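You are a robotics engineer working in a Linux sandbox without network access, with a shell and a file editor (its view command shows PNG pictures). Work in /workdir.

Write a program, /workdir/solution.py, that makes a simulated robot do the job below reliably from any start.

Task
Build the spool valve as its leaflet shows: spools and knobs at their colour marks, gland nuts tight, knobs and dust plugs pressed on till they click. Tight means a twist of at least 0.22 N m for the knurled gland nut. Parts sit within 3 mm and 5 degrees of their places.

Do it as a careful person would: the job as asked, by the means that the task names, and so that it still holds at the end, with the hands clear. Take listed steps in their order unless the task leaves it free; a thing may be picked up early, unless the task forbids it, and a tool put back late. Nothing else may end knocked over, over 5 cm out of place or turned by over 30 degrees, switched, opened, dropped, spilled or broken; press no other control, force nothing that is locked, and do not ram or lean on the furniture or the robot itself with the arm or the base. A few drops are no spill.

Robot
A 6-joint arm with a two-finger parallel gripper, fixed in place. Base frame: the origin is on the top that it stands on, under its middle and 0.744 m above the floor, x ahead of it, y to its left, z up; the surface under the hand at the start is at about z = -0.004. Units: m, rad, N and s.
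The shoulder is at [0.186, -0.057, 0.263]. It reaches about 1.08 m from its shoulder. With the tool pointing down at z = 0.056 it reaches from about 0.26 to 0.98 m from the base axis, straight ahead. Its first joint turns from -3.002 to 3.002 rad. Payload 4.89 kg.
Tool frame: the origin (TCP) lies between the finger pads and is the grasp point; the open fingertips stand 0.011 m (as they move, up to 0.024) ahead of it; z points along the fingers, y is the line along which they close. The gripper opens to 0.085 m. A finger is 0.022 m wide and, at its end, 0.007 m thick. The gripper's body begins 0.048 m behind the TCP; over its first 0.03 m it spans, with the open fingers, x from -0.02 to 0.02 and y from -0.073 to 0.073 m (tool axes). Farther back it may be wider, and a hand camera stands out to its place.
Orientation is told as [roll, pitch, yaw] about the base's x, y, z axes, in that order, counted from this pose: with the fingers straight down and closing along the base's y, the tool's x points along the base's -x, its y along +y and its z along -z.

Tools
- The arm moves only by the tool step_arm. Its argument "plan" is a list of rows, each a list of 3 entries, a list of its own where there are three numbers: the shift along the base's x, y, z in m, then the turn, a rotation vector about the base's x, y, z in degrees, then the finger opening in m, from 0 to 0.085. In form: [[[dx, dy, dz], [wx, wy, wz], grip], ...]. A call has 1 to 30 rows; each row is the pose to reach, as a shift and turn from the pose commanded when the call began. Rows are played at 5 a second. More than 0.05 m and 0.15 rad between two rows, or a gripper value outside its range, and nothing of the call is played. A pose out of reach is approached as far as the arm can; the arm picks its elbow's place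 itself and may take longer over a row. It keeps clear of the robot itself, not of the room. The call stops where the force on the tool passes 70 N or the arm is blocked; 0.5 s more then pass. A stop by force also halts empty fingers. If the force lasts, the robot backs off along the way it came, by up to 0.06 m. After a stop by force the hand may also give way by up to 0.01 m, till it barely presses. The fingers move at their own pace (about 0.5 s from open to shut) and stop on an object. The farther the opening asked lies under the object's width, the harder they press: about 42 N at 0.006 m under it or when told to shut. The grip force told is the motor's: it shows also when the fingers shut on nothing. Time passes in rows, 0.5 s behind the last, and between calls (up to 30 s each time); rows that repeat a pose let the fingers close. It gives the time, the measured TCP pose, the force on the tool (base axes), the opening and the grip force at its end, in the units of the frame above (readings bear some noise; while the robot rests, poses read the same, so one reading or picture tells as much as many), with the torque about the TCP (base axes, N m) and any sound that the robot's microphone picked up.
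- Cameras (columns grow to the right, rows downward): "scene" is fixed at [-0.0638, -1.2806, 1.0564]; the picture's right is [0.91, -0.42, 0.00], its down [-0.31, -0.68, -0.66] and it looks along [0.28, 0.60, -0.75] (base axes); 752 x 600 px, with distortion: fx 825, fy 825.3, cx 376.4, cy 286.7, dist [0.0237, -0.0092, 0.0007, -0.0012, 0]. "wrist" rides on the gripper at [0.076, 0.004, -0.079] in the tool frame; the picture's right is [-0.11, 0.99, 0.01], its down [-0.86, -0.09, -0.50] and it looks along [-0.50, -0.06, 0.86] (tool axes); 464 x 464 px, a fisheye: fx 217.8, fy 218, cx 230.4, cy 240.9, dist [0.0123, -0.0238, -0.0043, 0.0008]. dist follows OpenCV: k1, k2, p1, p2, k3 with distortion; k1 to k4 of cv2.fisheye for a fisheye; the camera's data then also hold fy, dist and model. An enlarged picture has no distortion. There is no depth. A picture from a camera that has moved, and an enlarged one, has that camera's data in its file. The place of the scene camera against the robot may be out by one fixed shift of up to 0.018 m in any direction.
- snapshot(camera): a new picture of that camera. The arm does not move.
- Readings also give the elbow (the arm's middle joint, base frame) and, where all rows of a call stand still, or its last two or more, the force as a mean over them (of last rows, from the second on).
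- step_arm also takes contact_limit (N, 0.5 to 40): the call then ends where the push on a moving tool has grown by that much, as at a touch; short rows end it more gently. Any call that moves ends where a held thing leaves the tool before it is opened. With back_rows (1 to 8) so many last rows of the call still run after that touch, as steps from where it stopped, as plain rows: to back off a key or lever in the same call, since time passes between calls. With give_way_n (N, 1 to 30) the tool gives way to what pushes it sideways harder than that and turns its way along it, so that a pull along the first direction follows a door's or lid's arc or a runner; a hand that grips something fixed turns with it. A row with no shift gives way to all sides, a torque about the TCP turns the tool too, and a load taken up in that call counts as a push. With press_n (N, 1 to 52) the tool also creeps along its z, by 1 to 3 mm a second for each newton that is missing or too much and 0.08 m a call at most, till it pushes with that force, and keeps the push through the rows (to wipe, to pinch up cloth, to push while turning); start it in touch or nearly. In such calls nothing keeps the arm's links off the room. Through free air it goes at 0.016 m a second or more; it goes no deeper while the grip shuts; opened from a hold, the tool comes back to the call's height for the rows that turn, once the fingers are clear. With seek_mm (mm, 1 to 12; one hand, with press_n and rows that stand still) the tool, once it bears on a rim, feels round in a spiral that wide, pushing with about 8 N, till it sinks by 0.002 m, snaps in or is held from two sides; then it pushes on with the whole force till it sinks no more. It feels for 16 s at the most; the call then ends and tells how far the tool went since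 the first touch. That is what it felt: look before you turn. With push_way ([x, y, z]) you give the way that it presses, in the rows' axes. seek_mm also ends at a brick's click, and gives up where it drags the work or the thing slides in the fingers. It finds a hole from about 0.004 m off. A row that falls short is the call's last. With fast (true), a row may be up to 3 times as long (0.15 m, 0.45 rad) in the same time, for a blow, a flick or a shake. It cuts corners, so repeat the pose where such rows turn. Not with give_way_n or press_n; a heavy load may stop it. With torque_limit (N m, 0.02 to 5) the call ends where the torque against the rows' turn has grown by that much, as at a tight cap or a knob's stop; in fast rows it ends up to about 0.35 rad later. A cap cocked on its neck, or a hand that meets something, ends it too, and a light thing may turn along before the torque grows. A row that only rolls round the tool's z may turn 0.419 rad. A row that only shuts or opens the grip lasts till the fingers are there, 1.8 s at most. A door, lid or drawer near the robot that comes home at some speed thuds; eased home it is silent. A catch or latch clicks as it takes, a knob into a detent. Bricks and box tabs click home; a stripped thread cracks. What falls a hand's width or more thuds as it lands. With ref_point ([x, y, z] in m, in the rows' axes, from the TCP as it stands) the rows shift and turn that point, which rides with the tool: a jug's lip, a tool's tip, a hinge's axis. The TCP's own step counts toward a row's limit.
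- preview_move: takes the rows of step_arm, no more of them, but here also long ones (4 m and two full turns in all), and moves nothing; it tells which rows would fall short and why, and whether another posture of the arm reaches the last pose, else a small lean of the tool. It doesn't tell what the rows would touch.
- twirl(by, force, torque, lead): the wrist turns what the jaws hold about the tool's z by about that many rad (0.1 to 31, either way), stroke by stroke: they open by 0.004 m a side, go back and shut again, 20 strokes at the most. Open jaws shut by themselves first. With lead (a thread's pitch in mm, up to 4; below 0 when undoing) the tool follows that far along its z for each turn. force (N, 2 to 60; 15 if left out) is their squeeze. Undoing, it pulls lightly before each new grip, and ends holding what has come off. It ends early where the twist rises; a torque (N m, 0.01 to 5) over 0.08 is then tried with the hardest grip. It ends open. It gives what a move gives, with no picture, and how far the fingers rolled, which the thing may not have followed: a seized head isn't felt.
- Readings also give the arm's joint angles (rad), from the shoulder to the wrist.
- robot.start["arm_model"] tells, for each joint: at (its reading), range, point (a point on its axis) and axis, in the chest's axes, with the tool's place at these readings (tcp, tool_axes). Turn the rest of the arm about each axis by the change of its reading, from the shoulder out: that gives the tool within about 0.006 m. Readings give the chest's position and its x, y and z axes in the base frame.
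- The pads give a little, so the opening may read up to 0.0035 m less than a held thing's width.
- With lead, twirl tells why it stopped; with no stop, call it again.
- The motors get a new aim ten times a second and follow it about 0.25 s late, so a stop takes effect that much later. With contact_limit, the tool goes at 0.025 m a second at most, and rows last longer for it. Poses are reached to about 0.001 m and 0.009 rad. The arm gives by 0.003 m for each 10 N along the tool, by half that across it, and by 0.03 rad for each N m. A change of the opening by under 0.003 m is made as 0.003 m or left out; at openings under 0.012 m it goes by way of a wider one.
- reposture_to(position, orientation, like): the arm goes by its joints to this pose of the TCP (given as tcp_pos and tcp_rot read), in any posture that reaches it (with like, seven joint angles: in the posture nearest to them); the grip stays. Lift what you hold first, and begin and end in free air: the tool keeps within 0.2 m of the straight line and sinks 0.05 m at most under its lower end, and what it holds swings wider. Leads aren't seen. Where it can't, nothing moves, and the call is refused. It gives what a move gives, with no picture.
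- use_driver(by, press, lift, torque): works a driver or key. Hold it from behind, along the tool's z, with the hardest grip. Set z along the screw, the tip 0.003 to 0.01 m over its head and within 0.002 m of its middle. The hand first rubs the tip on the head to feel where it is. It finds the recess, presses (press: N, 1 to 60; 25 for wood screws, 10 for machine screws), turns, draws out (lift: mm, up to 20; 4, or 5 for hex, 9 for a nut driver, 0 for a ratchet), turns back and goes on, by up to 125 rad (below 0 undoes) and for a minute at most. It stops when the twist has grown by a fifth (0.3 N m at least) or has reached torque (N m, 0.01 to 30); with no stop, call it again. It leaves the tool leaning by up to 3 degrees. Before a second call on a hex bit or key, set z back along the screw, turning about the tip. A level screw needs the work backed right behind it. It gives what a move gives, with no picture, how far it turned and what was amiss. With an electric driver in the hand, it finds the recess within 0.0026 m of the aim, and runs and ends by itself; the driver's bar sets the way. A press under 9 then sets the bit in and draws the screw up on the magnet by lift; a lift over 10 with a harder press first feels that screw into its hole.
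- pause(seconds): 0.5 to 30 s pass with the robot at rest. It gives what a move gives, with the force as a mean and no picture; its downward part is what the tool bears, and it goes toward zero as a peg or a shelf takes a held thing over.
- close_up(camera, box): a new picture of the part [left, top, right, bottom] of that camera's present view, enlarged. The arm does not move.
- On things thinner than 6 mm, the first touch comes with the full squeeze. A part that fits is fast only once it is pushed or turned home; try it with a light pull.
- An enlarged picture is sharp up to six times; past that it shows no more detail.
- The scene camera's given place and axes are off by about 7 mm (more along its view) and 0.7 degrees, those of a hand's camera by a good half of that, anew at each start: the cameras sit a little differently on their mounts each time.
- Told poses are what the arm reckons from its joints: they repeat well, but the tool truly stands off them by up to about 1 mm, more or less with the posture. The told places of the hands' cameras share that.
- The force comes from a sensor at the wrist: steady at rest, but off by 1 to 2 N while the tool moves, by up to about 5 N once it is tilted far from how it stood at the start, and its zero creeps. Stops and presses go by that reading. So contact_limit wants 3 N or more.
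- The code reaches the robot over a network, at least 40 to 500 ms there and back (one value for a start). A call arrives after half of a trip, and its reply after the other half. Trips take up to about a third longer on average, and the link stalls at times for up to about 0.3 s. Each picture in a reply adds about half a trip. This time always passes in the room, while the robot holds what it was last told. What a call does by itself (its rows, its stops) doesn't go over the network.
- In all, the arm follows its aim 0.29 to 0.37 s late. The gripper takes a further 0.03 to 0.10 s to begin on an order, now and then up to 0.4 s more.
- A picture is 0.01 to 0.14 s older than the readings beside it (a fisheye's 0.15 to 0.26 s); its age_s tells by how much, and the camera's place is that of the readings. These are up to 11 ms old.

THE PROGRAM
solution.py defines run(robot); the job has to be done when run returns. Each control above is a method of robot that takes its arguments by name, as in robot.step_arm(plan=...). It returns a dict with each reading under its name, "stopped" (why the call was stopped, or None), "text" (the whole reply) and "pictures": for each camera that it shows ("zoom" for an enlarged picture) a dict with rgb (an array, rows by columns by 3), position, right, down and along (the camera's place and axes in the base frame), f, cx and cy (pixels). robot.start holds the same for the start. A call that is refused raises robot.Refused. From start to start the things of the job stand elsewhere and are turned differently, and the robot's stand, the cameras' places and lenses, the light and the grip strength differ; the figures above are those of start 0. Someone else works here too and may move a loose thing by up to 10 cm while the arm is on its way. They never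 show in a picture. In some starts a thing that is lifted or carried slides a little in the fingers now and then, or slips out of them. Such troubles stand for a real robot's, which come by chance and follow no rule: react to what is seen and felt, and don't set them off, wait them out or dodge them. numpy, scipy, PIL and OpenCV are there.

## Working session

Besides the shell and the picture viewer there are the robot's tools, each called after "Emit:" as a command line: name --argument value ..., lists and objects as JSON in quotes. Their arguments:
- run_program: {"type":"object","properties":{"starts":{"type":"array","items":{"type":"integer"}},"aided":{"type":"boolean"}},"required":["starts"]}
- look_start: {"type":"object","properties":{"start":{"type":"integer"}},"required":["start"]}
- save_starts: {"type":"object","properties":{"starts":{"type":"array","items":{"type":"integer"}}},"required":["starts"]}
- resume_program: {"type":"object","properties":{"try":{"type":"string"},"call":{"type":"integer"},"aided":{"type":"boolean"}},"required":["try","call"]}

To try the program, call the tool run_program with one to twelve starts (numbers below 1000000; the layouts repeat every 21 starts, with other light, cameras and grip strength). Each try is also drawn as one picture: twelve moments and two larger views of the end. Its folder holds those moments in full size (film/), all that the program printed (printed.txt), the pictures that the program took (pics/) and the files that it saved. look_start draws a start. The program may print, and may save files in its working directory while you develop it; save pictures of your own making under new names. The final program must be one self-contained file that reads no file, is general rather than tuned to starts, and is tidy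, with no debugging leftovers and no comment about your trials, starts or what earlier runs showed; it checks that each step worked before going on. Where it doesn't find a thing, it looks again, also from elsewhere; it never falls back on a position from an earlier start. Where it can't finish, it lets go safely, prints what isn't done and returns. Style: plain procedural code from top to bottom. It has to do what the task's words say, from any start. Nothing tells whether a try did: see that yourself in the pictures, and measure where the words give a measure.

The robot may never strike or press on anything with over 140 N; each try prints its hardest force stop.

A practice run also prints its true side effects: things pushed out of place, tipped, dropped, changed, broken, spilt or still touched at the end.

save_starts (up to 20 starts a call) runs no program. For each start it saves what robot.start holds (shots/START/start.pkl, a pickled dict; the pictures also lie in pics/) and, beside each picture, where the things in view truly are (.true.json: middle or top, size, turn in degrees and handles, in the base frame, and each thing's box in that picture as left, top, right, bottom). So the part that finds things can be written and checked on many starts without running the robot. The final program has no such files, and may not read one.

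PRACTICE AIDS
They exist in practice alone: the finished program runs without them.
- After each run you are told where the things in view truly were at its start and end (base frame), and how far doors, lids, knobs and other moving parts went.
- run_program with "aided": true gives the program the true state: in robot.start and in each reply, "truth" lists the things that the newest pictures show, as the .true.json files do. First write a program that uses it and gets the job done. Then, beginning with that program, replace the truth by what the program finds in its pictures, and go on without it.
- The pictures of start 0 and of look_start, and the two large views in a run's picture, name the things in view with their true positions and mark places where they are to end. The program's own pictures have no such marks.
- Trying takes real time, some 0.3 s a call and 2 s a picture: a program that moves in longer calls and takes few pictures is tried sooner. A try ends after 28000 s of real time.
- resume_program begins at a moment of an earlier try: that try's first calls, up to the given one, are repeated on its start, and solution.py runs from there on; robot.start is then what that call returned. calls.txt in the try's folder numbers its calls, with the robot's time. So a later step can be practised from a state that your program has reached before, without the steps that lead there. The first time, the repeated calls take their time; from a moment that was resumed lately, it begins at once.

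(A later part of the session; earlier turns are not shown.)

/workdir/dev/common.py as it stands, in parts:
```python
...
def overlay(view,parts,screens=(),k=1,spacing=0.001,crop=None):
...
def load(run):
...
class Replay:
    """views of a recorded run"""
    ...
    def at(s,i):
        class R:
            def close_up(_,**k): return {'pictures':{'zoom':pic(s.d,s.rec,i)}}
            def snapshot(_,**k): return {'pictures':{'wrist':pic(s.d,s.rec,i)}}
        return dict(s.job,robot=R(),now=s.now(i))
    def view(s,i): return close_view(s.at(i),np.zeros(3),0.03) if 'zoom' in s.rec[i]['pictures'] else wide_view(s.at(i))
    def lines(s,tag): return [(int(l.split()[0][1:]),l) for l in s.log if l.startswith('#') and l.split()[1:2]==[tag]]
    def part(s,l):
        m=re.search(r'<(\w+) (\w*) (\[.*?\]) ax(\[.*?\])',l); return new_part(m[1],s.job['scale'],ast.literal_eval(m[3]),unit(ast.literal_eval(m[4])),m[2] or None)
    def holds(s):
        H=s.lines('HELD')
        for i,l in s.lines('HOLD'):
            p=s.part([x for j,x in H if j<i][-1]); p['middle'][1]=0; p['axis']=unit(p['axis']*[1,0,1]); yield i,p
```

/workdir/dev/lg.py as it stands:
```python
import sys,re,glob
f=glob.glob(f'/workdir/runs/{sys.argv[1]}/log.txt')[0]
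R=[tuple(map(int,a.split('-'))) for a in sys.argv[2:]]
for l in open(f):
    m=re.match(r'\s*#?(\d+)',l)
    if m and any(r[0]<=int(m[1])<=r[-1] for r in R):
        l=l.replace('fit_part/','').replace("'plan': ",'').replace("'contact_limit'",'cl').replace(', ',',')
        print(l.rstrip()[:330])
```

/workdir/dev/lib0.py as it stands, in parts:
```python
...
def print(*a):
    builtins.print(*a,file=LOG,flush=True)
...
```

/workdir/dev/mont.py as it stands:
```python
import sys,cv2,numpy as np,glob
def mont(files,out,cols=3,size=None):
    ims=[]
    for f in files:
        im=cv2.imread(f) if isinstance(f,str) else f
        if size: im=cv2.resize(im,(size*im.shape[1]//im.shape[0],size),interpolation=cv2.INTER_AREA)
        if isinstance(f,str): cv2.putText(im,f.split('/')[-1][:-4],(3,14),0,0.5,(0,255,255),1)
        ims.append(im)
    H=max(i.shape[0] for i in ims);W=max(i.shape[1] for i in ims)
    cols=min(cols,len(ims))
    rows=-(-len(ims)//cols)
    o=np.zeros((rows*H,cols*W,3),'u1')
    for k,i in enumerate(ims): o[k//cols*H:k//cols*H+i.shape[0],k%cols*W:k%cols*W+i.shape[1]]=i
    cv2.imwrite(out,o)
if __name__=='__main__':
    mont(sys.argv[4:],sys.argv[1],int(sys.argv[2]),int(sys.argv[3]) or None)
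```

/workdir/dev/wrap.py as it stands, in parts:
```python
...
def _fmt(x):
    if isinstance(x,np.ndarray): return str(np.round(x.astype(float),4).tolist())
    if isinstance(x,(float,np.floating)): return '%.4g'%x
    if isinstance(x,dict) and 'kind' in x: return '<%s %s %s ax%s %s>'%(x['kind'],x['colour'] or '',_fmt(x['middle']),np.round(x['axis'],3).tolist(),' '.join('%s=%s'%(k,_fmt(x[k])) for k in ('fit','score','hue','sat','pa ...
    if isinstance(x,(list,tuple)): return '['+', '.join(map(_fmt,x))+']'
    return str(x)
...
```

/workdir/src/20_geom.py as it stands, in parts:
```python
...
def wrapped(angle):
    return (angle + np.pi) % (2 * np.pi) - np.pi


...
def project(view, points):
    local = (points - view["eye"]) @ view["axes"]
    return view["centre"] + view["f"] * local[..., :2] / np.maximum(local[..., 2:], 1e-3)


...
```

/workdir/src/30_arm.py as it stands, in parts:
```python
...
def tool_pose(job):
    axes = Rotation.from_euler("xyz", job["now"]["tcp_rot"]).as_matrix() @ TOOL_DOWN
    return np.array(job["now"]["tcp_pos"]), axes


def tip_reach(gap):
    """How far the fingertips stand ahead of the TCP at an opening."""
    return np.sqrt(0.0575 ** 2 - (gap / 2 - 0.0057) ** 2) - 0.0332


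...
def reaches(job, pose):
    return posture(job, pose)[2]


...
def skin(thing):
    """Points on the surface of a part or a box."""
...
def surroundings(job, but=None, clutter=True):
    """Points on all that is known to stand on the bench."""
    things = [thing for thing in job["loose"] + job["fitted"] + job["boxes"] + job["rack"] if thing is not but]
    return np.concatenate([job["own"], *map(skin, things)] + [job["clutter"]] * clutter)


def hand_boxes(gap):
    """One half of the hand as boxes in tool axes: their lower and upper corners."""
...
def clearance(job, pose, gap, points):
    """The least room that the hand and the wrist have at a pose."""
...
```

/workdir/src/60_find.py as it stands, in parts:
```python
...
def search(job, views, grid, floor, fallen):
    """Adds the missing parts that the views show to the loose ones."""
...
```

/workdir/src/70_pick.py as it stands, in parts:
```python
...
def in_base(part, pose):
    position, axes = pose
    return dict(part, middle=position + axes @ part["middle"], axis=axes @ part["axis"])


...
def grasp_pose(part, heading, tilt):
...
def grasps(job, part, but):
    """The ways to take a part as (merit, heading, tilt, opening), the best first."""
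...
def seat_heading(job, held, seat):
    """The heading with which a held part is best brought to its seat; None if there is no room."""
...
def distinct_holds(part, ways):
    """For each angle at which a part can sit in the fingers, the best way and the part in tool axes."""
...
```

```bash
cd /workdir && grep -h "'lead'" runs/013_start*/log.txt | sed 's/.*tighten//; s/{.*}//; s/ F \[.*\] Tz/ Tz/' | cut -c1-330 | head -40
```

```text
  t 576.5 [0.3446, -0.5383, 0.0873] [0.011, 0.012, 2.302] Tz 0.0 g 0.06 0.0 ['fingers rolled: 19.722', 'strokes: 7']
  t 605.6 [0.3446, -0.5386, 0.0869] [-0.002, 0.0, -1.92] Tz -0.02 g 0.06 0.1 ['fingers rolled: 2.67', 'strokes: 3', 'stopped: the twist at the wrist rose to the torque asked for']
  t 707.1 [0.3463, -0.6031, 0.088] [-0.014, 0.005, 2.306] Tz -0.02 g 0.06 0.0 ['fingers rolled: 19.722', 'strokes: 7']
  t 735.6 [0.3466, -0.6029, 0.0873] [0.002, 0.002, -1.653] Tz -0.04 g 0.06 0.1 ['fingers rolled: 2.653', 'strokes: 3', 'stopped: the twist at the wrist rose to the torque asked for']
  t 832.8 [0.3486, -0.6683, 0.0883] [0.002, -0.01, 2.313] Tz -0.02 g 0.0603 0.0 ['fingers rolled: 19.722', 'strokes: 7']
  t 862.3 [0.3485, -0.669, 0.0868] [-0.002, 0.0, -1.869] Tz -0.02 g 0.0603 0.1 ['fingers rolled: 2.758', 'strokes: 3', 'stopped: the twist at the wrist rose to the torque asked for']
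  t 609.5 [0.3335, -0.4735, 0.0825] [0.005, 0.002, 2.406] Tz -0.02 g 0.0608 0.1 ['fingers rolled: 19.548', 'strokes: 7']
  t 636.2 [0.3334, -0.4734, 0.0823] [-0.002, 0.0, -0.48] Tz -0.01 g 0.0608 0.0 ['fingers rolled: 0.314', 'strokes: 2', 'stopped: the twist at the wrist rose to the torque asked for']
  t 738.5 [0.3311, -0.5404, 0.0821] [0.002, 0.002, 2.236] Tz -0.03 g 0.0608 0.0 ['fingers rolled: 19.722', 'strokes: 7']
  t 765.8 [0.3309, -0.5406, 0.0818] [-0.001, -0.005, -0.492] Tz -0.01 g 0.0608 0.1 ['fingers rolled: 0.314', 'strokes: 2', 'stopped: the twist at the wrist rose to the torque asked for']
  t 867.2 [0.3281, -0.6074, 0.083] [0.002, 0.01, 2.239] Tz -0.03 g 0.0608 0.0 ['fingers rolled: 19.722', 'strokes: 7']
  t 895.4 [0.3276, -0.607, 0.0821] [0.002, 0.0, 0.302] Tz -0.03 g 0.0612 0.0 ['fingers rolled: 0.489', 'strokes: 2', 'stopped: the twist at the wrist rose to the torque asked for']
  t 616.6 [0.2791, -0.5647, 0.0859] [-0.011, -0.014, 2.208] Tz 0.02 g 0.0605 0.1 ['fingers rolled: 19.722', 'strokes: 7']
  t 645.0 [0.2798, -0.5651, 0.085] [0.0, 0.0, -1.464] Tz 0.01 g 0.0605 0.0 ['fingers rolled: 1.065', 'strokes: 3', 'stopped: the twist at the wrist rose to the torque asked for']
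  t 745.2 [0.2753, -0.6307, 0.0872] [0.005, 0.006, 2.201] Tz 0.02 g 0.0608 0.0 ['fingers rolled: 19.722', 'strokes: 7']
  t 773.3 [0.2751, -0.6306, 0.0852] [0.0, -0.003, -0.079] Tz 0.05 g 0.0608 0.1 ['fingers rolled: 0.663', 'strokes: 2', 'stopped: the twist at the wrist rose to the torque asked for']
  t 874.3 [0.2699, -0.6967, 0.0859] [0.004, 0.001, 2.206] Tz 0.03 g 0.0605 0.1 ['fingers rolled: 19.722', 'strokes: 7']
  t 902.7 [0.2699, -0.6966, 0.0853] [0.0, -0.003, -1.461] Tz 0.03 g 0.0605 0.0 ['fingers rolled: 1.065', 'strokes: 3', 'stopped: the twist at the wrist rose to the torque asked for']
  t 590.7 [0.3266, -0.2744, 0.0792] [0.0, 0.013, -1.042] Tz 0.01 g 0.0612 0.1 ['fingers rolled: 17.698', 'strokes: 8', 'stopped: the twist at the wrist rose to the torque asked for']
  t 695.2 [0.3281, -0.3402, 0.0793] [0.005, 0.003, -0.873] Tz 0.0 g 0.0609 0.1 ['fingers rolled: 17.349', 'strokes: 8', 'stopped: the twist at the wrist rose to the torque asked for']
  t 803.1 [0.3305, -0.4068, 0.0811] [-0.002, -0.003, -0.892] Tz 0.03 g 0.0612 0.0 ['fingers rolled: 17.349', 'strokes: 8', 'stopped: the twist at the wrist rose to the torque asked for']
  t 574.0 [0.3078, -0.4905, 0.0838] [0.01, 0.007, 2.286] Tz 0.0 g 0.06 0.1 ['fingers rolled: 19.722', 'strokes: 7']
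  t 605.4 [0.3074, -0.49, 0.082] [0.002, -0.002, -2.384] Tz 0.0 g 0.06 0.2 ['fingers rolled: 3.124', 'strokes: 3', 'stopped: the twist at the wrist rose to the torque asked for']
  t 709.2 [0.309, -0.5559, 0.0842] [0.002, -0.007, 2.293] Tz 0.01 g 0.0605 0.1 ['fingers rolled: 19.722', 'strokes: 7']
  t 739.2 [0.3085, -0.5561, 0.0822] [0.0, 0.0, -1.852] Tz 0.03 g 0.0605 0.0 ['fingers rolled: 2.635', 'strokes: 3', 'stopped: the twist at the wrist rose to the torque asked for']
  t 845.6 [0.3102, -0.6215, 0.0848] [0.005, -0.007, 2.304] Tz 0.02 g 0.0605 0.2 ['fingers rolled: 19.722', 'strokes: 7']
  t 876.1 [0.3101, -0.6221, 0.0824] [-0.004, 0.002, -1.822] Tz 0.02 g 0.0607 0.1 ['fingers rolled: 2.618', 'strokes: 3', 'stopped: the twist at the wrist rose to the torque asked for']
  t 566.3 [0.6311, -0.1619, 0.0809] [0.0, -0.005, -1.382] Tz 0.01 g 0.0608 0.1 ['fingers rolled: 15.708', 'strokes: 7', 'stopped: the twist at the wrist rose to the torque asked for']
  t 664.2 [0.6796, -0.207, 0.0824] [-0.002, -0.009, -1.604] Tz 0.01 g 0.0608 0.0 ['fingers rolled: 15.621', 'strokes: 7', 'stopped: the twist at the wrist rose to the torque asked for']
  t 773.7 [0.7276, -0.2523, 0.0817] [0.0, -0.007, -1.243] Tz -0.01 g 0.0599 0.1 ['fingers rolled: 15.621', 'strokes: 7', 'stopped: the twist at the wrist rose to the torque asked for']
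  t 638.5 [0.3077, -0.459, 0.085] [-0.007, -0.012, -1.141] Tz 0.0 g 0.0582 0.1 ['fingers rolled: 17.663', 'strokes: 8', 'stopped: the twist at the wrist rose to the torque asked for']
  t 749.4 [0.3032, -0.5227, 0.0856] [0.001, -0.005, -1.382] Tz 0.0 g 0.0582 0.0 ['fingers rolled: 17.925', 'strokes: 8', 'stopped: the twist at the wrist rose to the torque asked for']
  t 857.5 [0.2991, -0.5863, 0.0856] [0.009, 0.009, -1.349] Tz 0.01 g 0.0582 0.1 ['fingers rolled: 17.925', 'strokes: 8', 'stopped: the twist at the wrist rose to the torque asked for']
```

```bash
cd /workdir && cat > dev/t21.py <<'E'
exec(open('/workdir/dev/common.py').read())
R=Replay('013_start7')
job=R.job
v=R.view(113)
im=v['rgb'][...,::-1].copy()
for q in project(v,job['clutter']):
    x,y=np.int32(q)
    if 0<=x<im.shape[1] and 0<=y<im.shape[0]: im[y,x]=(255,0,255)
z=R.view(121)
mont([im,z['rgb'][...,::-1]],'/workdir/v/a.png',2,700)
for i in (122,123,124): print(R.rec[i]['text'])
for t in R.rec[119]['truth']: print(t)
E
python3 dev/t21.py | cut -c1-250
```

```text
clock: 281.7
tcp_pos: [0.4156, -0.0911, 0.0694]
tcp_rot: [0.002, -0.005, 1.398]
ft_force: [-0.6, 0.2, 0.4]
wrist_torque: [-0.03, -0.08, 0.0]
finger_gap: 0.0408
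grasp_force: 0.1
joint angles: [-0.627, 0.234, 0.0, 2.532, 2.761, 1.567, -2.025]
elbow: [0.144, -0.0519, 0.6761]
joints allow a turn about the tool's z of: [5.061, -1.047]
chest position: [-0.0002, -0.0001, 0.2631]
chest axes: [[1.0, 0.0, 0.0], [0.0, 1.0, 0.0], [0.0, 0.0, 1.0]]
clock: 285.2
tcp_pos: [0.4151, -0.0918, 0.0219]
tcp_rot: [0.002, -0.005, 1.394]
ft_force: [-1.3, -2.8, -1.0]
wrist_torque: [0.08, 0.02, -0.13]
finger_gap: 0.0404
grasp_force: 0.0
joint angles: [-0.63, 0.424, 0.0, 2.546, 2.965, 1.566, -2.025]
elbow: [0.205, -0.0968, 0.6509]
joints allow a turn about the tool's z of: [5.061, -1.047]
chest position: [-0.0002, -0.0001, 0.2631]
chest axes: [[1.0, 0.0, 0.0], [0.0, 1.0, 0.0], [0.0, 0.0, 1.0]]
stopped in row 11: the force on the tool changed by as much as was asked; the commanded pose now lies on the row's line, as far along as the tool got
clock: 287.1
tcp_pos: [0.4151, -0.0901, 0.0696]
tcp_rot: [0.002, -0.003, 1.398]
ft_force: [-0.4, 0.2, 0.3]
wrist_torque: [-0.04, -0.07, -0.01]
finger_gap: 0.0408
grasp_force: 0.1
joint angles: [-0.625, 0.232, 0.0, 2.532, 2.761, 1.567, -2.023]
elbow: [0.1429, -0.052, 0.677]
joints allow a turn about the tool's z of: [5.061, -1.047]
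chest position: [-0.0002, -0.0001, 0.2631]
chest axes: [[1.0, 0.0, 0.0], [0.0, 1.0, 0.0], [0.0, 0.0, 1.0]]
{'name': 'steel sleeve', 'centre': [0.491, -0.019, 0.023], 'size': [0.024, 0.024, 0.05], 'yaw': -35.0, 'tilt': 0, 'foot_top_z': [-0.002, 0.048]}
{'name': 'brass guide bush', 'centre': [0.334, -0.022, -0.004], 'size': [0.024, 0.024, 0.011], 'yaw': -86.0, 'tilt': 0, 'foot_top_z': [-0.009, 0.001]}
{'name': 'seal ring', 'centre': [0.341, 0.112, -0.005], 'size': [0.024, 0.024, 0.009], 'yaw': -33.0, 'tilt': 0, 'foot_top_z': [-0.009, -0.001]}
{'name': 'red-banded spool', 'centre': [0.39, 0.158, 0.046], 'size': [0.015, 0.015, 0.099], 'yaw': 112.0, 'tilt': 0, 'foot_top_z': [-0.003, 0.095]}
{'name': 'steel sleeve', 'centre': [0.537, -0.065, 0.023], 'size': [0.024, 0.024, 0.05], 'yaw': -18.0, 'tilt': 0, 'foot_top_z': [-0.002, 0.048]}
{'name': 'brass guide bush', 'centre': [0.462, -0.141, -0.004], 'size': [0.024, 0.024, 0.011], 'yaw': -29.0, 'tilt': 0, 'foot_top_z': [-0.009, 0.001]}
{'name': 'seal ring', 'centre': [0.76, -0.097, -0.005], 'size': [0.024, 0.024, 0.009], 'yaw': -143.0, 'tilt': 0, 'foot_top_z': [-0.009, -0.001]}
{'name': 'yellow-banded spool', 'centre': [0.424, 0.117, 0.046], 'size': [0.015, 0.015, 0.099], 'yaw': -66.0, 'tilt': 0, 'foot_top_z': [-0.003, 0.095]}
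{'name': 'steel sleeve', 'centre': [0.412, -0.108, 0.003], 'size': [0.024, 0.024, 0.05], 'yaw': -10.0, 'tilt': 90, 'foot_top_z': [-0.012, 0.018]}
{'name': 'brass guide bush', 'centre': [0.418, 0.241, -0.004], 'size': [0.024, 0.024, 0.011], 'yaw': -50.0, 'tilt': 0, 'foot_top_z': [-0.009, 0.001]}
{'name': 'seal ring', 'centre': [0.612, -0.267, -0.005], 'size': [0.024, 0.024, 0.009], 'yaw': 79.0, 'tilt': 0, 'foot_top_z': [-0.009, -0.001]}
{'name': 'green-banded spool', 'centre': [0.457, 0.077, 0.046], 'size': [0.015, 0.015, 0.099], 'yaw': -126.0, 'tilt': 0, 'foot_top_z': [-0.003, 0.095]}
{'name': 'knurled gland nut', 'centre': [0.671, -0.179, 0.001], 'size': [0.039, 0.039, 0.02], 'yaw': -44.0, 'tilt': 0, 'foot_top_z': [-0.009, 0.011]}
{'name': 'red knob', 'centre': [0.548, -0.291, 0.004], 'size': [0.025, 0.025, 0.027], 'yaw': 93.0, 'tilt': 0, 'foot_top_z': [-0.009, 0.018]}
{'name': 'knurled gland nut', 'centre': [0.614, -0.178, 0.001], 'size': [0.039, 0.039, 0.02], 'yaw': 139.0, 'tilt': 0, 'foot_top_z': [-0.009, 0.011]}
{'name': 'yellow knob', 'centre': [0.726, -0.288, 0.004], 'size': [0.025, 0.025, 0.027], 'yaw': 33.0, 'tilt': 0, 'foot_top_z': [-0.009, 0.018]}
```

View /workdir/v/a.png

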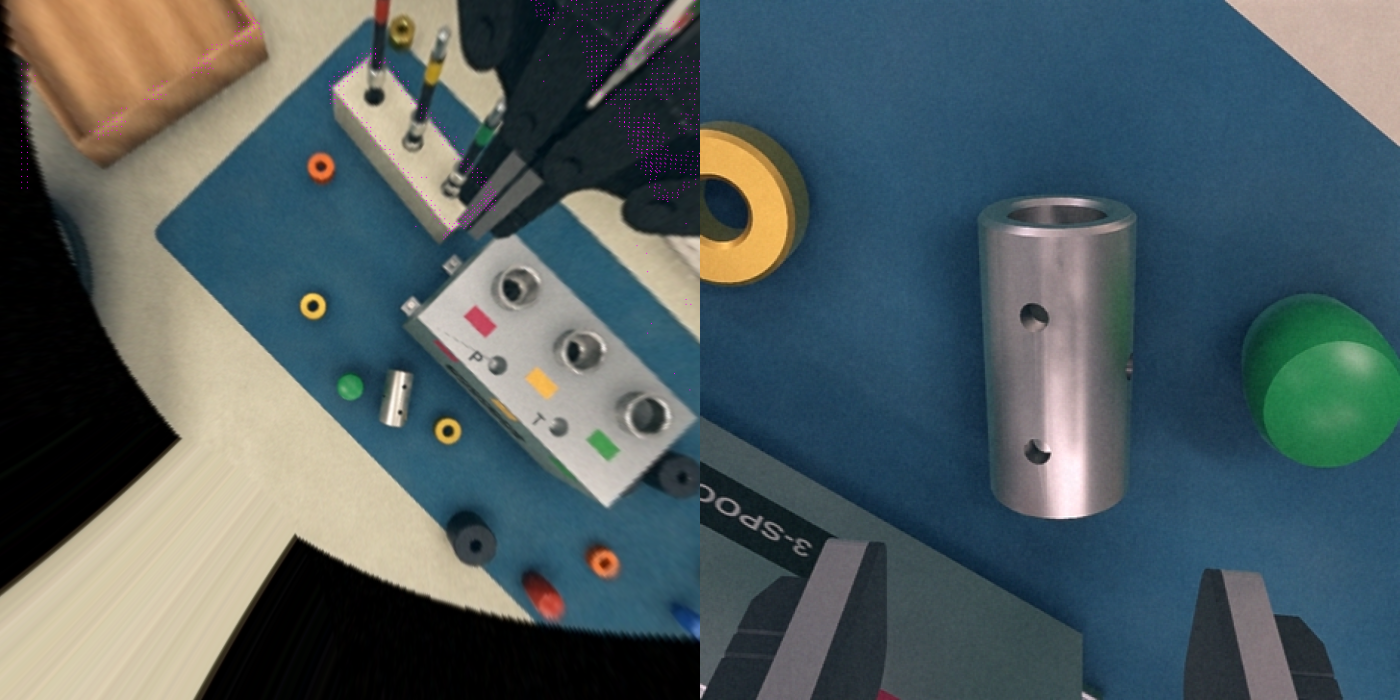

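```bash
cd /workdir && python3 dev/lg.py 013_start8 223-230 332-333 342-344 352-354 362-365 374-374 | grep -v spare | cut -c1-250 | sed 's/fetch\///; s/finish\///'; python3 dev/lg.py 013_start4 229-233 242-244 | grep -v spare| cut -c1-250
cat > dev/t21.py <<'E'
exec(open('/workdir/dev/common.py').read())
R=Replay('013_start8')
job=R.job
v=R.view(336)
ims=[v['rgb'][...,::-1].copy()]
for i,l in R.lines('LOCATE'):
    if 343<=i<=365: ims.append(overlay(R.view(i),[R.part(l)]))
mont(ims,'/workdir/v/a.png',2,500)
E
python3 dev/t21.py
```

```text
  223 approach/travel {10} t 423.7 [0.6968,-0.1303,0.0736] [0.002,0.0,-2.147] F [-0.17,0.49,-0.42] Tz 0.02 g 0.0416 0.2
  224 approach/locate/close_view close_up
#224 LOCATE <seal  [0.6964,-0.131,-0.0044] ax[0.0,0.0,1.0] fit=0.9714 score=0.7773> moved [-0.2779,-0.552,0.0] [18.737,0.691]
  225 approach/move {2} t 425.0 [0.6962,-0.1319,0.0692] [0.0,0.0,-2.147] F [0.1,0.5,0.0] Tz 0.03 g 0.0416 0.0
  226 take/feel_down {11,cl: 5} t 427.9 [0.6962,-0.1316,0.018] [0.0,0.0,-2.147] F [0.0,0.3,0.3] Tz 0.03 g 0.0416 0.1
  227 take/set_grip {3} t 429.4 [0.6962,-0.1316,0.018] [0.0,0.0,-2.147] F [-0.22,0.51,0.24] Tz 0.03 g 0.0 36.4
  228 take/let_go/set_grip {3} t 431.1 [0.6961,-0.1316,0.018] [0.0,0.0,-2.147] F [-0.22,0.5,0.25] Tz 0.03 g 0.034 0.0
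  229 let_go/rise/move {4} t 432.7 [0.6968,-0.1312,0.0693] [0.002,0.0,-2.147] F [-0.2,0.4,-0.9] Tz 0.01 g 0.034 0.1
#229 TROUBLE None 0.034 []
  230 look_round/views_from/travel {20} t 437.4 [0.6721,-0.0785,0.1445] [0.0,0.002,0.302] F [-1.0,0.2,-0.9] Tz 0.0 g 0.0 36.4
  332 take/set_grip {3} t 823.0 [0.6307,-0.4334,0.0211] [0.005,0.0,0.822] F [-0.33,0.15,0.92] Tz 0.01 g 0.0251 44.9
#332 HELD <knob yellow [0.0004,0.0001,0.0162] ax[-0.0,0.005,-1.0] fit=0.9837 score=0.7138>
  333 travel {18} t 825.6 [0.6588,-0.3005,0.1459] [0.0,0.003,0.822] F [0.0,0.4,-0.7] Tz 0.0 g 0.0 29.3 ['heard: thud','stopped in row 10: the held thing left the tool; the commanded pose is now the measured one']
#333 TROUBLE stopped in row 10: the held thing left the tool; the commanded pose is now the measured one 0 [heard: thud]
  342 look_round/views_from/wide_view snapshot
#342 FOUND <knob yellow [0.6357,-0.4131,0.0049] ax[0.0,0.0,1.0] score=0.704>
#342 TRUTH [[yellow knob,[0.636,-0.414,0.004],90]]
#342 TAKE knob at yellow <knob yellow [0.6357,-0.4131,0.0049] ax[0.0,0.0,1.0] score=0.704> 10.26 [0.0,0.0] 0.04132 None
  343 approach/travel {14} t 843.3 [0.6356,-0.4126,0.0733] [-0.002,0.002,0.822] F [0.0,0.44,-0.49] Tz 0.0 g 0.0408 0.1
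  344 approach/locate/close_view close_up
#344 LOCATE <knob yellow [0.6327,-0.4178,0.0049] ax[0.0,0.0,1.0] fit=0.4041 score=0.3967> moved [-2.9711,-4.7448,0.0] [45.951,0.7699]
#344 TROUBLE None 0.0408 [heard: thud]
  352 look_round/views_from/wide_view snapshot
#352 FOUND <knob green [0.7509,-0.4743,0.0049] ax[0.0,0.0,1.0] score=0.9408>
#352 FOUND <knob yellow [0.6371,-0.4144,0.0049] ax[0.0,0.0,1.0] score=0.6262>
#352 TRUTH [[yellow knob,[0.636,-0.414,0.004],90]]
#352 TAKE knob at yellow <knob yellow [0.6371,-0.4144,0.0049] ax[0.0,0.0,1.0] score=0.6262> 10.26 [0.0,0.0] 0.04132 None
  353 approach/travel {11} t 857.8 [0.6372,-0.415,0.0738] [-0.003,0.0,0.822] F [0.08,0.24,-0.1] Tz 0.02 g 0.0408 0.1
  354 approach/locate/close_view close_up
#354 LOCATE <knob yellow [0.6328,-0.4179,0.0049] ax[0.0,0.0,1.0] fit=0.4345 score=0.3915> moved [-4.3468,-3.464,0.0] [46.0142,0.7636]
#354 TROUBLE None 0.0408 [heard: thud]
  362 look_round/views_from/wide_view snapshot
#362 FOUND <knob green [0.7509,-0.4743,0.0049] ax[0.0,0.0,1.0] score=1.006>
#362 FOUND <knob yellow [0.6343,-0.4145,0.0039] ax[-0.707,0.707,0.0] score=0.6233>
#362 TRUTH [[yellow knob,[0.636,-0.414,0.004],90]]
#362 TAKE knob at yellow <knob yellow [0.6343,-0.4145,0.0039] ax[-0.707,0.707,0.0] score=0.6233> 5.913 [-91.9202,-40.0] 0.04132 [1.047,[0.4266,-0.1353,-0.0035],1.571]
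  363 approach/travel {20} t 883.7 [0.6265,-0.4064,0.0758] [0.005,-0.698,-0.794] F [-2.2,0.5,0.5] Tz 0.09 g 0.0416 0.0
  364 approach/travel {4} t 885.2 [0.6265,-0.4066,0.0758] [0.005,-0.698,-0.792] F [-2.3,0.59,0.61] Tz 0.07 g 0.0416 0.0
  365 approach/locate/close_view close_up
#365 LOCATE <knob yellow [0.6351,-0.4143,0.0039] ax[-0.659,0.752,0.0] fit=0.9723 score=0.7195> moved [0.8064,0.2377,0.0] [0.0,0.0]
#365 TROUBLE None 0.0416 [heard: thud]
  374 look_round/views_from/wide_view snapshot
#374 FOUND <knob green [0.7509,-0.4743,0.0049] ax[0.0,0.0,1.0] score=0.8997>
#374 TRUTH [[yellow knob,[0.636,-0.414,0.004],90]]
  229 fetch/approach/move {2} t 471.5 [0.3661,-0.6266,0.0735] [0.002,0.0,-3.041] F [-0.2,-0.4,0.9] Tz 0.03 g 0.0415 0.2
  230 fetch/take/feel_down {11,cl: 5} t 474.6 [0.3664,-0.627,0.0212] [0.002,0.0,-3.041] F [-0.6,-0.8,0.5] Tz 0.03 g 0.0415 0.0
  231 fetch/take/set_grip {3} t 476.2 [0.3664,-0.6269,0.0211] [0.002,0.0,-3.041] F [-0.59,-0.94,0.63] Tz 0.03 g 0.0 36.9
  232 take/let_go/set_grip {3} t 477.9 [0.3664,-0.6269,0.0211] [0.002,0.0,-3.041] F [-0.63,-0.94,0.65] Tz 0.03 g 0.0347 0.0
  233 let_go/rise/move {4} t 479.6 [0.3664,-0.6267,0.0735] [0.002,0.0,-3.041] F [-0.9,-0.9,-0.2] Tz 0.03 g 0.0347 0.1
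#233 TROUBLE None 0.0347 []
  242 look_round/views_from/wide_view snapshot
#242 FOUND <seal  [0.3723,-0.549,-0.0006] ax[0.0,0.0,1.0] score=1.163>
#242 TRUTH []
#242 TAKE seal at green <seal  [0.3723,-0.549,-0.0006] ax[0.0,0.0,1.0] score=1.163> 9.737 [40.0,0.0] 0.04132 None
  243 fetch/approach/travel {12} t 500.1 [0.3726,-0.549,0.077] [0.0,0.001,0.623] F [0.15,-1.09,1.08] Tz 0.03 g 0.0415 0.0
  244 approach/locate/close_view close_up
#244 LOCATE <seal  [0.3721,-0.5496,-0.0006] ax[0.0,0.0,1.0] fit=0.9765 score=0.7963> moved [-0.2312,-0.5641,0.0] [21.5138,0.7551]
```

View /workdir/v/a.png

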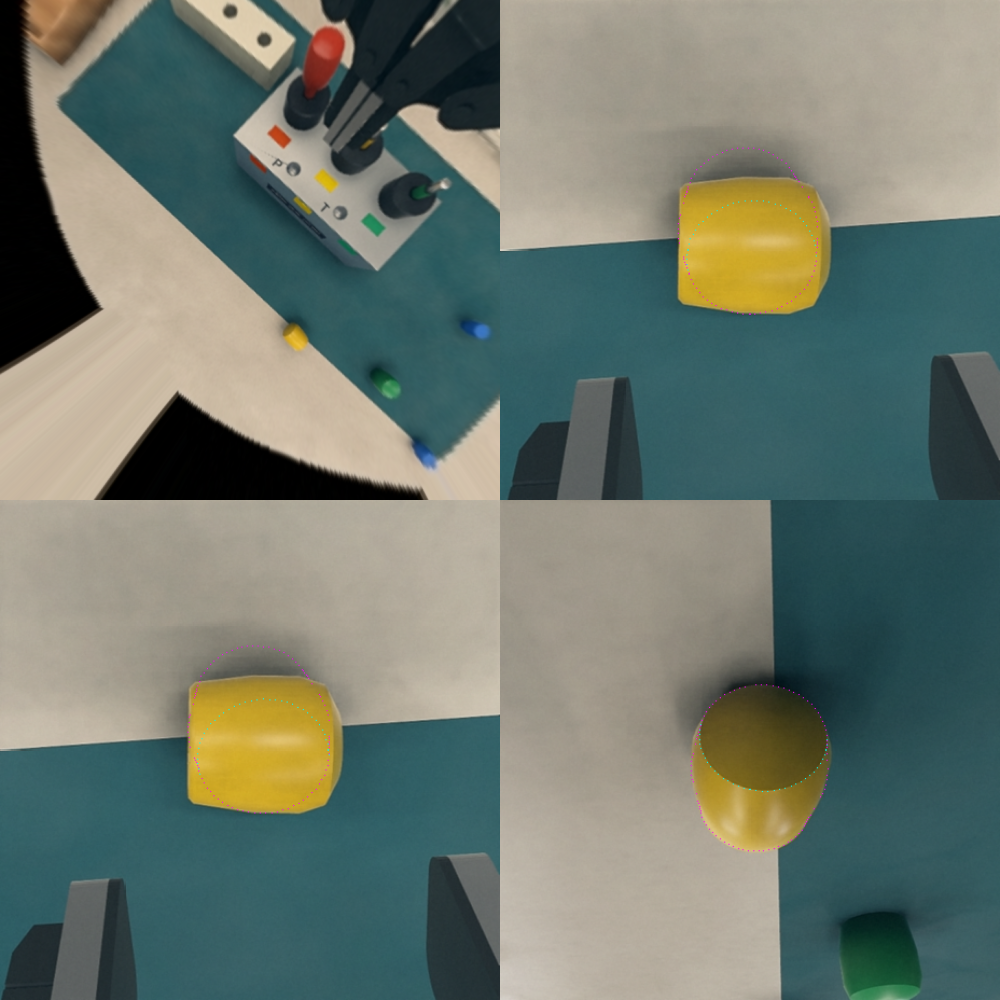

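```bash
cd /workdir && cat > dev/t22.py <<'E'
exec(open('/workdir/dev/common.py').read())
R=Replay('013_start7')
job=R.at(123)
pose=tool_pose(job)
body=skin(job['boxes'][0])
print('room to body',clearance(job,pose,0.0408,body))
l=(body-pose[0])@pose[1]; l[:,1]=abs(l[:,1]); boxes=hand_boxes(0.0408)
b=np.maximum(boxes[:,None,0]-l,l-boxes[:,None,1]); d=np.linalg.norm(np.maximum(b,0),axis=2)+np.minimum(b.max(2),0)
print(d.min(1),l[d.argmin(1)]-[0,0.0204,tip_reach(0.0408)])
print((pose[0]-job['origin'])@job['axes'])
R=Replay('013_start1'); job=R.job
for p in job['loose']: print(_fmt(p),(p['middle']-job['origin'])@job['axes'])
print([ (t['name'],t['centre']) for t in R.rec[224]['truth']])
E
python3 dev/t22.py; grep FOUND runs/013_start1/log.txt | grep -E "knob|#2"; ls runs/013_start1/film
```

```text
room to body -0.0006193088354197393
[ 0.0153  0.0135  0.0018 -0.0006  0.0074  0.0198  0.0491  0.0688  0.0879] [[-0.0216  0.019  -0.003 ]
 [-0.0183  0.0238 -0.0208]
 [-0.0218  0.0189 -0.0386]
 [-0.0117  0.0334 -0.0505]
 [-0.0049  0.043  -0.0506]
 [-0.0015  0.0479 -0.0506]
 [-0.0354 -0.0004 -0.0503]
 [-0.0286  0.0093 -0.0504]
 [-0.0015  0.0479 -0.0506]]
[-0.0669 -0.0713 -0.0281]
<plug  [0.3914, -0.758, 0.0076] ax[0.0, 0.0, 1.0] score=1.328> [ 0.1561  0.074  -0.0497]
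<knob green [0.271, -0.6839, 0.0115] ax[0.0, 0.0, 1.0] score=1.047> [ 0.0781 -0.044  -0.0458]
<plug  [0.3091, -0.4521, 0.0076] ax[0.0, 0.0, 1.0] score=1.2> [-0.1524  0.0015 -0.0497]
[('steel sleeve', [0.347, -0.604, 0.03]), ('brass guide bush', [0.345, -0.538, 0.061]), ('seal ring', [0.397, -0.595, 0.002]), ('red-banded spool', [0.345, -0.538, 0.055]), ('steel sleeve', [0.349, -0.669, 0.03]), ('brass guide bush', [0.347, -0.604, 0.061]), ('seal ring', [0.402, -0.541, 0.002]), ('yellow-banded spool', [0.347, -0.604, 0.055]), ('steel sleeve', [0.345, -0.538, 0.03]), ('brass guide bush', [0.349, -0.669, 0.061]), ('seal ring', [0.345, -0.539, 0.07]), ('green-banded spool', [0.349, -0.669, 0.055]), ('knurled gland nut', [0.169, -0.865, 0.008]), ('red knob', [0.201, -0.766, 0.011]), ('knurled gland nut', [0.184, -0.674, 0.008]), ('yellow knob', [0.376, -0.859, 0.011])]
#78 FOUND <knob yellow [0.3747, -0.8586, 0.0115] ax[0.0, 0.0, 1.0] score=1.233>
#78 FOUND <knob red [0.1996, -0.7662, 0.0115] ax[0.0, 0.0, 1.0] score=1.206>
#78 FOUND <knob green [0.271, -0.6839, 0.0115] ax[0.0, 0.0, 1.0] score=1.047>
#224 FOUND <plug  [0.3091, -0.4521, 0.0076] ax[0.0, 0.0, 1.0] score=1.2>
#224 FOUND <seal  [0.402, -0.5412, 0.0023] ax[0.0, 0.0, 1.0] score=1.077>
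00_0s.png
01_26s.png
02_65s.png
03_87s.png
04_112s.png
05_172s.png
06_250s.png
07_310s.png
08_387s.png
09_490s.png
10_833s.png
11_944s.png
```

```bash
cd /workdir && cat > dev/t22.py <<'E'
exec(open('/workdir/dev/common.py').read())
R=Replay('013_start1'); job=R.job
p=job['loose'][1]; seat=job['seats'][17]
ways=grasps(job,p,p); print(len(ways))
for way,held in distinct_holds(p,ways):
    print(way[0],np.degrees([wrapped(way[1]-job['front']),way[2]]),way[3],seat_heading(job,held,seat))
known=surroundings(job,p,False)
for h in (0,np.pi):
  for t in (0,-10,-20,-30,10,20,30):
    pose=grasp_pose(p,job['front']+h,np.radians(t)); g=0.032
    l=(known-pose[0])@pose[1]; l[:,1]=abs(l[:,1]); boxes=hand_boxes(g)
    b=np.maximum(boxes[:,None,0]-l,l-boxes[:,None,1]); d=np.linalg.norm(np.maximum(b,0),axis=2)+np.minimum(b.max(2),0)
    print(h,t,reaches(job,pose),round(clearance(job,pose,g,known),4),d.min(1))
print(job['scale'])
E
python3 dev/t22.py
```

```text
0
0 0 True -0.0049 [ 0.0021  0.0051 -0.0049 -0.0009  0.0052  0.0186  0.0095  0.0601  0.0854]
0 -10 True -0.004 [-0.0022  0.0032 -0.004   0.002   0.0082  0.0216  0.0255  0.0639  0.0903]
0 -20 True -0.0031 [-0.0031  0.0025 -0.0014  0.0047  0.0124  0.0258  0.0431  0.069   0.0955]
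0 -30 True -0.0031 [-0.0031  0.0042  0.0039  0.0115  0.0191  0.0319  0.0602  0.076   0.1035]
0 10 True -0.0067 [ 0.0009  0.0039 -0.0067 -0.0052  0.0017  0.0149 -0.004   0.0576  0.0808]
0 20 True -0.0109 [-0.0002  0.0021 -0.0066 -0.0079 -0.0006  0.0107 -0.0109  0.0453  0.0766]
0 30 True -0.0146 [-0.0031 -0.0021 -0.0069 -0.0072 -0.0043  0.0036 -0.0109  0.0256  0.0705]
3.141592653589793 0 True -0.0063 [ 0.0021  0.0051 -0.0049 -0.0009  0.0052  0.0186  0.0494  0.0117 -0.0063]
3.141592653589793 -10 True -0.0079 [ 0.0009  0.0039 -0.0067 -0.0052  0.0017  0.0149  0.0468 -0.001  -0.0079]
3.141592653589793 -20 True -0.0095 [-0.0002  0.0021 -0.0066 -0.0079 -0.0006  0.0107  0.041  -0.0027 -0.0095]
3.141592653589793 -30 True -0.0146 [-0.0031 -0.0021 -0.0069 -0.0072 -0.0043  0.0036  0.0256 -0.0036 -0.0076]
3.141592653589793 10 True -0.004 [-0.0022  0.0032 -0.004   0.002   0.0082  0.0216  0.0534  0.0266  0.008 ]
3.141592653589793 20 True -0.0031 [-0.0031  0.0025 -0.0014  0.0047  0.0124  0.0258  0.0586  0.045   0.0247]
3.141592653589793 30 True -0.0031 [-0.0031  0.0042  0.0039  0.0115  0.0191  0.0319  0.0659  0.0655  0.0432]
1.0017010372993442
```

```bash
cd /workdir && cat > dev/t23.py <<'E'
import re,glob,ast,sys,numpy as np,collections
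F=collections.defaultdict(list);H=collections.defaultdict(list);S=collections.defaultdict(list);SE=collections.defaultdict(list)
for f in sorted(glob.glob('/workdir/runs/%s_*/log.txt'%sys.argv[1])):
    n=0
    for l in open(f):
        w=l.split()
        if len(w)<2: continue
        if w[1]=='LOCATE': F[w[2]].append(float(re.search(r'fit=([\d.]+)',l)[1]))
        if w[1]=='FOUND' and int(w[0][1:])<90: S[w[2]].append(float(re.search(r'score=([\d.]+)',l)[1]))
        if w[1]=='SEATED': SE[w[2]].append(ast.literal_eval(re.search(r'\[.*?\]',l)[0])[2:]+[float(l.split('] ')[1].split()[0])])
        if w[1]=='STEP': n=0
        if w[1]=='INSERT':
            n+=1
            if n>1: print(f.split('/')[-2],l.strip()[:150])
        if w[1]=='HOLD':
            a=[ast.literal_eval(x) for x in re.findall(r'\[.*?\]',l)]; fit=list(map(float,w[-3:]))
            H[w[2]].append(a[0]+a[1]+fit[:2])
            if max(fit[1:])>fit[0]+0.08 or np.abs(a[0]).max()>1.2: print(f.split('/')[-2],l.strip())
np.set_printoptions(precision=2,suppress=True,linewidth=150)
for k in F: print(k,'locate',np.sort(F[k])[:5],'score',np.sort(S[k])[:5])
for k in H: print(k,np.median(H[k],0),np.std(H[k],0))
for k in SE: print(k,'seated',np.percentile(SE[k],[0,50,100],axis=0).T.ravel())
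E
python3 dev/t23.py 013
```

```text
013_start5 #104 INSERT sleeve at yellow foot over inside/home -24.67 28.87 off [-0.36, -0.18] [0.1, 0.1, -0.3]
013_start8 #316 HOLD knob [0.64, 0.1, 0.0] [0.54, 0.12, 1.67] [2.2, 0.03, 1.93] lean [-3.6, 4.6] fit 0.4644 0.5901 0.9315
013_start8 #322 INSERT knob at red foot over inside/home -5.387 2.208 off [0.12, -0.61] [-1.2, 0, 5.2]
<sleeve locate [0.82 0.83 0.88 0.88 0.89] score [0.81 0.87 0.9  0.94 0.96]
<spool locate [0.87 0.88 0.9  0.91 0.91] score [0.88 0.98 1.03 1.03 1.08]
<bush locate [0.89 0.91 0.94 0.94 0.94] score [0.96 1.   1.01 1.05 1.08]
<seal locate [0.93 0.93 0.94 0.94 0.94] score [1.06 1.08 1.09 1.1  1.12]
<nut locate [0.89 0.91 0.92 0.94 0.95] score [0.93 0.97 0.97 1.06 1.09]
<knob locate [0.4  0.43 0.76 0.9  0.9 ] score [0.89 0.91 0.93 1.03 1.03]
<plug locate [0.78 0.8  0.83 0.84 0.84] score [0.96 1.   1.03 1.05 1.12]
sleeve [-0.04  0.24  0.    0.18  0.23 -0.16  0.96  0.97] [0.26 0.17 0.   0.28 0.17 0.2  0.02 0.02]
spool [ 0.19  0.26  0.   -0.26  0.31  0.69  0.89  0.9 ] [0.27 0.18 0.   0.5  0.18 0.45 0.06 0.05]
bush [ 0.02  0.3   0.   -0.01  0.29  0.14  0.99  0.99] [0.31 0.16 0.   0.25 0.16 0.28 0.   0.01]
seal [-0.05  0.29  0.   -0.07  0.3   0.05  0.98  0.98] [0.22 0.17 0.   0.23 0.17 0.28 0.02 0.02]
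nut [-0.08  0.28  0.   -0.07  0.28 -0.05  0.89  0.89] [0.29 0.16 0.   0.26 0.17 0.27 0.04 0.04]
knob [ 0.06  0.25  0.    0.69  0.23 -0.49  0.98  0.98] [0.35 0.18 0.   0.38 0.19 0.58 0.12 0.09]
plug [ 0.24  0.18  0.   -1.09  0.3   1.6   0.92  0.93] [0.23 0.2  0.   0.24 0.18 0.26 0.06 0.05]
sleeve seated [-1.78 -0.88  0.27  0.75  0.91  0.97]
spool seated [-1.02  0.07  1.82  0.92  0.95  0.97]
bush seated [-0.86 -0.17  0.6   0.88  0.95  0.99]
seal seated [-1.12 -0.12  1.06  0.87  0.91  0.95]
nut seated [-0.3   0.26  1.35  0.87  0.93  0.97]
knob seated [-1.93 -0.75  0.54  0.86  0.92  0.97]
plug seated [-0.59 -0.15  1.39  0.85  0.95  0.97]
```

```bash
cd /workdir && python3 dev/lg.py 013_start8 310-326 | cut -c1-250 | sed 's/fetch\///; s/finish\///'; python3 dev/lg.py 013_start5 97-104| cut -c1-250
cat > dev/t21.py <<'E'
exec(open('/workdir/dev/common.py').read())
R=Replay('013_start8')
job=R.job
ims=[]
for i,p in R.holds():
    if 310<=i<=326:
        v=R.view(i); ims.append(overlay(v,[in_base(p,v['tool'])]))
mont(ims,'/workdir/v/a.png',2,500)
E
python3 dev/t21.py
```

```text
  310 approach/travel {17} t 785.6 [0.769,-0.3373,0.0737] [0.001,-0.003,2.04] F [0.03,0.43,-0.48] Tz 0.01 g 0.0421 0.1
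  311 approach/locate/close_view close_up
#311 LOCATE <knob red [0.7689,-0.3371,0.0049] ax[0.0,0.0,1.0] fit=0.9412 score=0.7503> moved [0.1493,0.4387,0.0] [3.4256,0.6416]
  312 approach/move {2} t 786.9 [0.7692,-0.3374,0.0695] [0.001,-0.003,2.04] F [-0.3,-0.1,0.2] Tz 0.02 g 0.0421 0.0
  313 take/feel_down {10,cl: 5} t 789.6 [0.7694,-0.3373,0.0209] [0.001,-0.003,2.04] F [0.4,0.8,0.7] Tz 0.01 g 0.0421 0.1
  314 take/set_grip {3} t 791.2 [0.7694,-0.3375,0.0211] [0.001,-0.002,2.04] F [0.19,0.91,0.42] Tz 0.01 g 0.0248 45.0
#314 HELD <knob red [-0.0006,0.0003,0.0162] ax[-0.002,0.001,-1.0] fit=0.9412 score=0.7503>
  315 travel {20} t 795.9 [0.6308,-0.1629,0.1415] [0.0,-0.002,0.822] F [-0.23,0.12,-0.68] Tz 0.02 g 0.0248 44.9
  316 insert/check_hold/close_view close_up
#316 HOLD knob [0.64,0.1,0.0] [0.54,0.12,1.67] [2.2,0.03,1.93] lean [-3.6,4.6] fit 0.4644 0.5901 0.9315
  317 insert/move {2} t 797.3 [0.6336,-0.1599,0.1356] [-0.001,0.082,0.822] F [0.0,-0.1,-1.0] Tz 0.01 g 0.0248 44.7
  318 insert/feel_down {8,cl: 9} t 799.2 [0.6337,-0.1602,0.131] [-0.001,0.082,0.822] F [0.2,0.6,0.3] Tz 0.02 g 0.0248 44.7 ['stopped in row 6: CONTACT']
#318 INSERT knob at red foot over inside/home 2.211 9.806 off [0.33,0.32] [0.2,0.6,0.3]
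  319 insert/move {5} t 800.9 [0.6325,-0.1606,0.1431] [-0.002,0.082,0.813] F [-0.32,0.1,-1.0] Tz 0.0 g 0.0248 44.7
  320 insert/check_hold/close_view close_up
#320 HOLD knob [0.02,0.0,0.0] [-0.55,0.06,0.55] [0.11,-0.01,-0.09] lean [2.6,4.7] fit 0.9398 0.9323 0.9315
  321 insert/move {2} t 802.3 [0.6325,-0.1599,0.135] [-0.003,0.082,0.813] F [-0.1,0.2,-0.4] Tz 0.01 g 0.0248 44.8
  322 insert/feel_down {8,cl: 9} t 804.6 [0.6329,-0.1607,0.1234] [-0.003,0.082,0.813] F [-1.2,0.0,5.2] Tz 0.02 g 0.0248 44.6
#322 INSERT knob at red foot over inside/home -5.387 2.208 off [0.12,-0.61] [-1.2,0,5.2]
  323 feel_down {14,cl: 26} t 808.2 [0.6329,-0.161,0.122] [-0.004,0.08,0.813] F [-1.2,-0.3,1.8] Tz 0.02 g 0.0248 44.6 ['heard: snap','stopped in row 14: CONTACT']
  324 let_go/set_grip {3} t 809.7 [0.6326,-0.1601,0.121] [-0.002,0.08,0.813] F [-0.31,-0.27,0.24] Tz 0.01 g 0.0343 0.1
  325 let_go/rise/move {3} t 811.0 [0.6325,-0.16,0.1617] [-0.004,0.08,0.813] F [-0.4,-0.4,-0.9] Tz -0.01 g 0.0343 0.1
  326 height_over_home/travel {7} t 813.4 [0.6311,-0.162,0.1408] [0.003,0.003,0.822] F [-0.13,0.4,-0.28] Tz 0.02 g 0.0505 0.1
  97 travel {12} t 200.2 [0.3284,-0.3407,0.1299] [0.001,0.006,0.037] F [0.23,0.14,-0.55] Tz 0.0 g 0.0252 39.8
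  98 insert/check_hold/close_view close_up
#98 HOLD sleeve [0.18,0.25,-0.0] [0.3,0.25,-0.12] [0.3,0.24,-0.12] lean [-0.0,0.0] fit 0.9752 0.98 0.98
  99 insert/move {2} t 202.0 [0.3281,-0.3402,0.1217] [-0.004,0.0,0.036] F [-0.3,0.2,-0.7] Tz 0.0 g 0.0252 39.4
  100 insert/feel_down {13,cl: 9} t 203.6 [0.3286,-0.3409,0.1169] [-0.004,0.002,0.036] F [-0.1,0.4,-0.6] Tz 0.0 g 0.0252 39.3 ['stopped in row 5: CONTACT']
#100 INSERT sleeve at yellow foot over inside/home 7.031 60.57 off [0.42,-0.12] [-0.1,0.4,-0.6]
  101 insert/move {5} t 205.5 [0.3287,-0.3405,0.1293] [0.004,0.005,0.029] F [0.05,0.36,-1.18] Tz 0.0 g 0.0252 39.7
  102 insert/check_hold/close_view close_up
#102 HOLD sleeve [-0.01,0.01,-0.0] [0.17,0.01,-0.15] [0.17,0.01,-0.15] lean [-0.2,-0.2] fit 0.9675 0.974 0.9739
  103 insert/move {2} t 207.3 [0.3287,-0.3406,0.122] [0.004,0.005,0.029] F [0.3,0.0,-0.8] Tz 0.0 g 0.0252 39.6
  104 insert/feel_down {13,cl: 9} t 210.7 [0.3287,-0.3406,0.0852] [0.004,0.005,0.029] F [0.1,0.1,-0.3] Tz 0.02 g 0.0252 40.1
#104 INSERT sleeve at yellow foot over inside/home -24.67 28.87 off [-0.36,-0.18] [0.1,0.1,-0.3]
```

View /workdir/v/a.png

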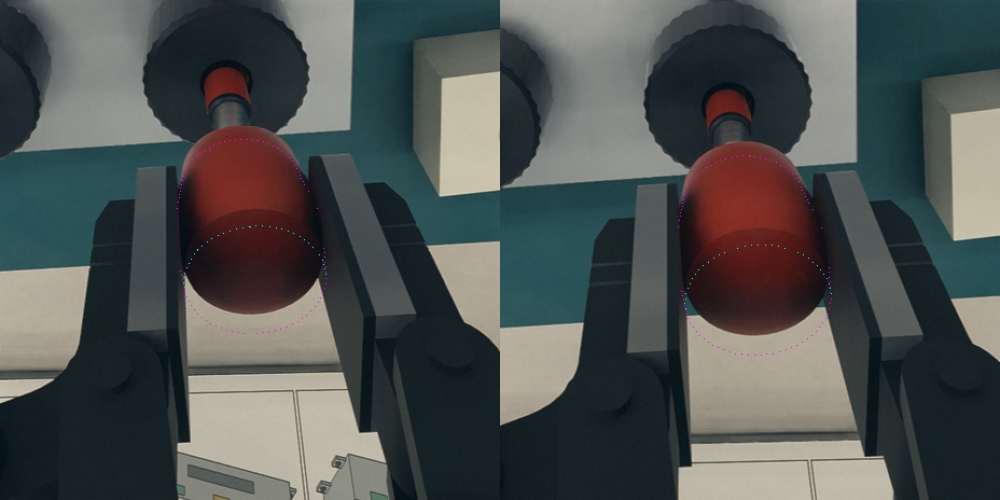

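```bash
cd /workdir && ls shots | tr '\n' ' '; cat > dev/t24.py <<'E'
exec(open('/workdir/dev/common.py').read())
ims=[]
for k in (0,1,2,4,5,6,7,8,9):
    job,_=pickle.load(open('/workdir/runs/013_start%d/state_78.pkl'%k,'rb'))
    im=np.zeros((330,480,3),'u1')
    f=lambda p:((p-job['origin'])@job['axes'])
    for P,col in ((job['own'],(90,90,90)),(job['clutter'],None),(np.concatenate([skin(t) for t in job['loose']+job['boxes']+job['rack']]),(255,255,255))):
        q=f(P); z=P[:,2]-job['table']
        for a,h in sorted(zip(q.tolist(),z),key=lambda t:t[1]):
            c=col or tuple(int(v) for v in cv2.applyColorMap(np.uint8([[min(255,h*1000)]]),cv2.COLORMAP_JET)[0,0])
            cv2.circle(im,(int(240+a[0]*400),int(180-a[1]*400)),1,c,-1)
    cv2.putText(im,'%d maxz %.2f'%(k,(job['clutter'][:,2]-job['table']).max()),(3,14),0,0.5,(0,255,255),1)
    ims.append(im)
mont(ims,'/workdir/v/a.png',3)
E
python3 dev/t24.py
```

```text
0 1 2 3 4 5 6 7 8 9 
```

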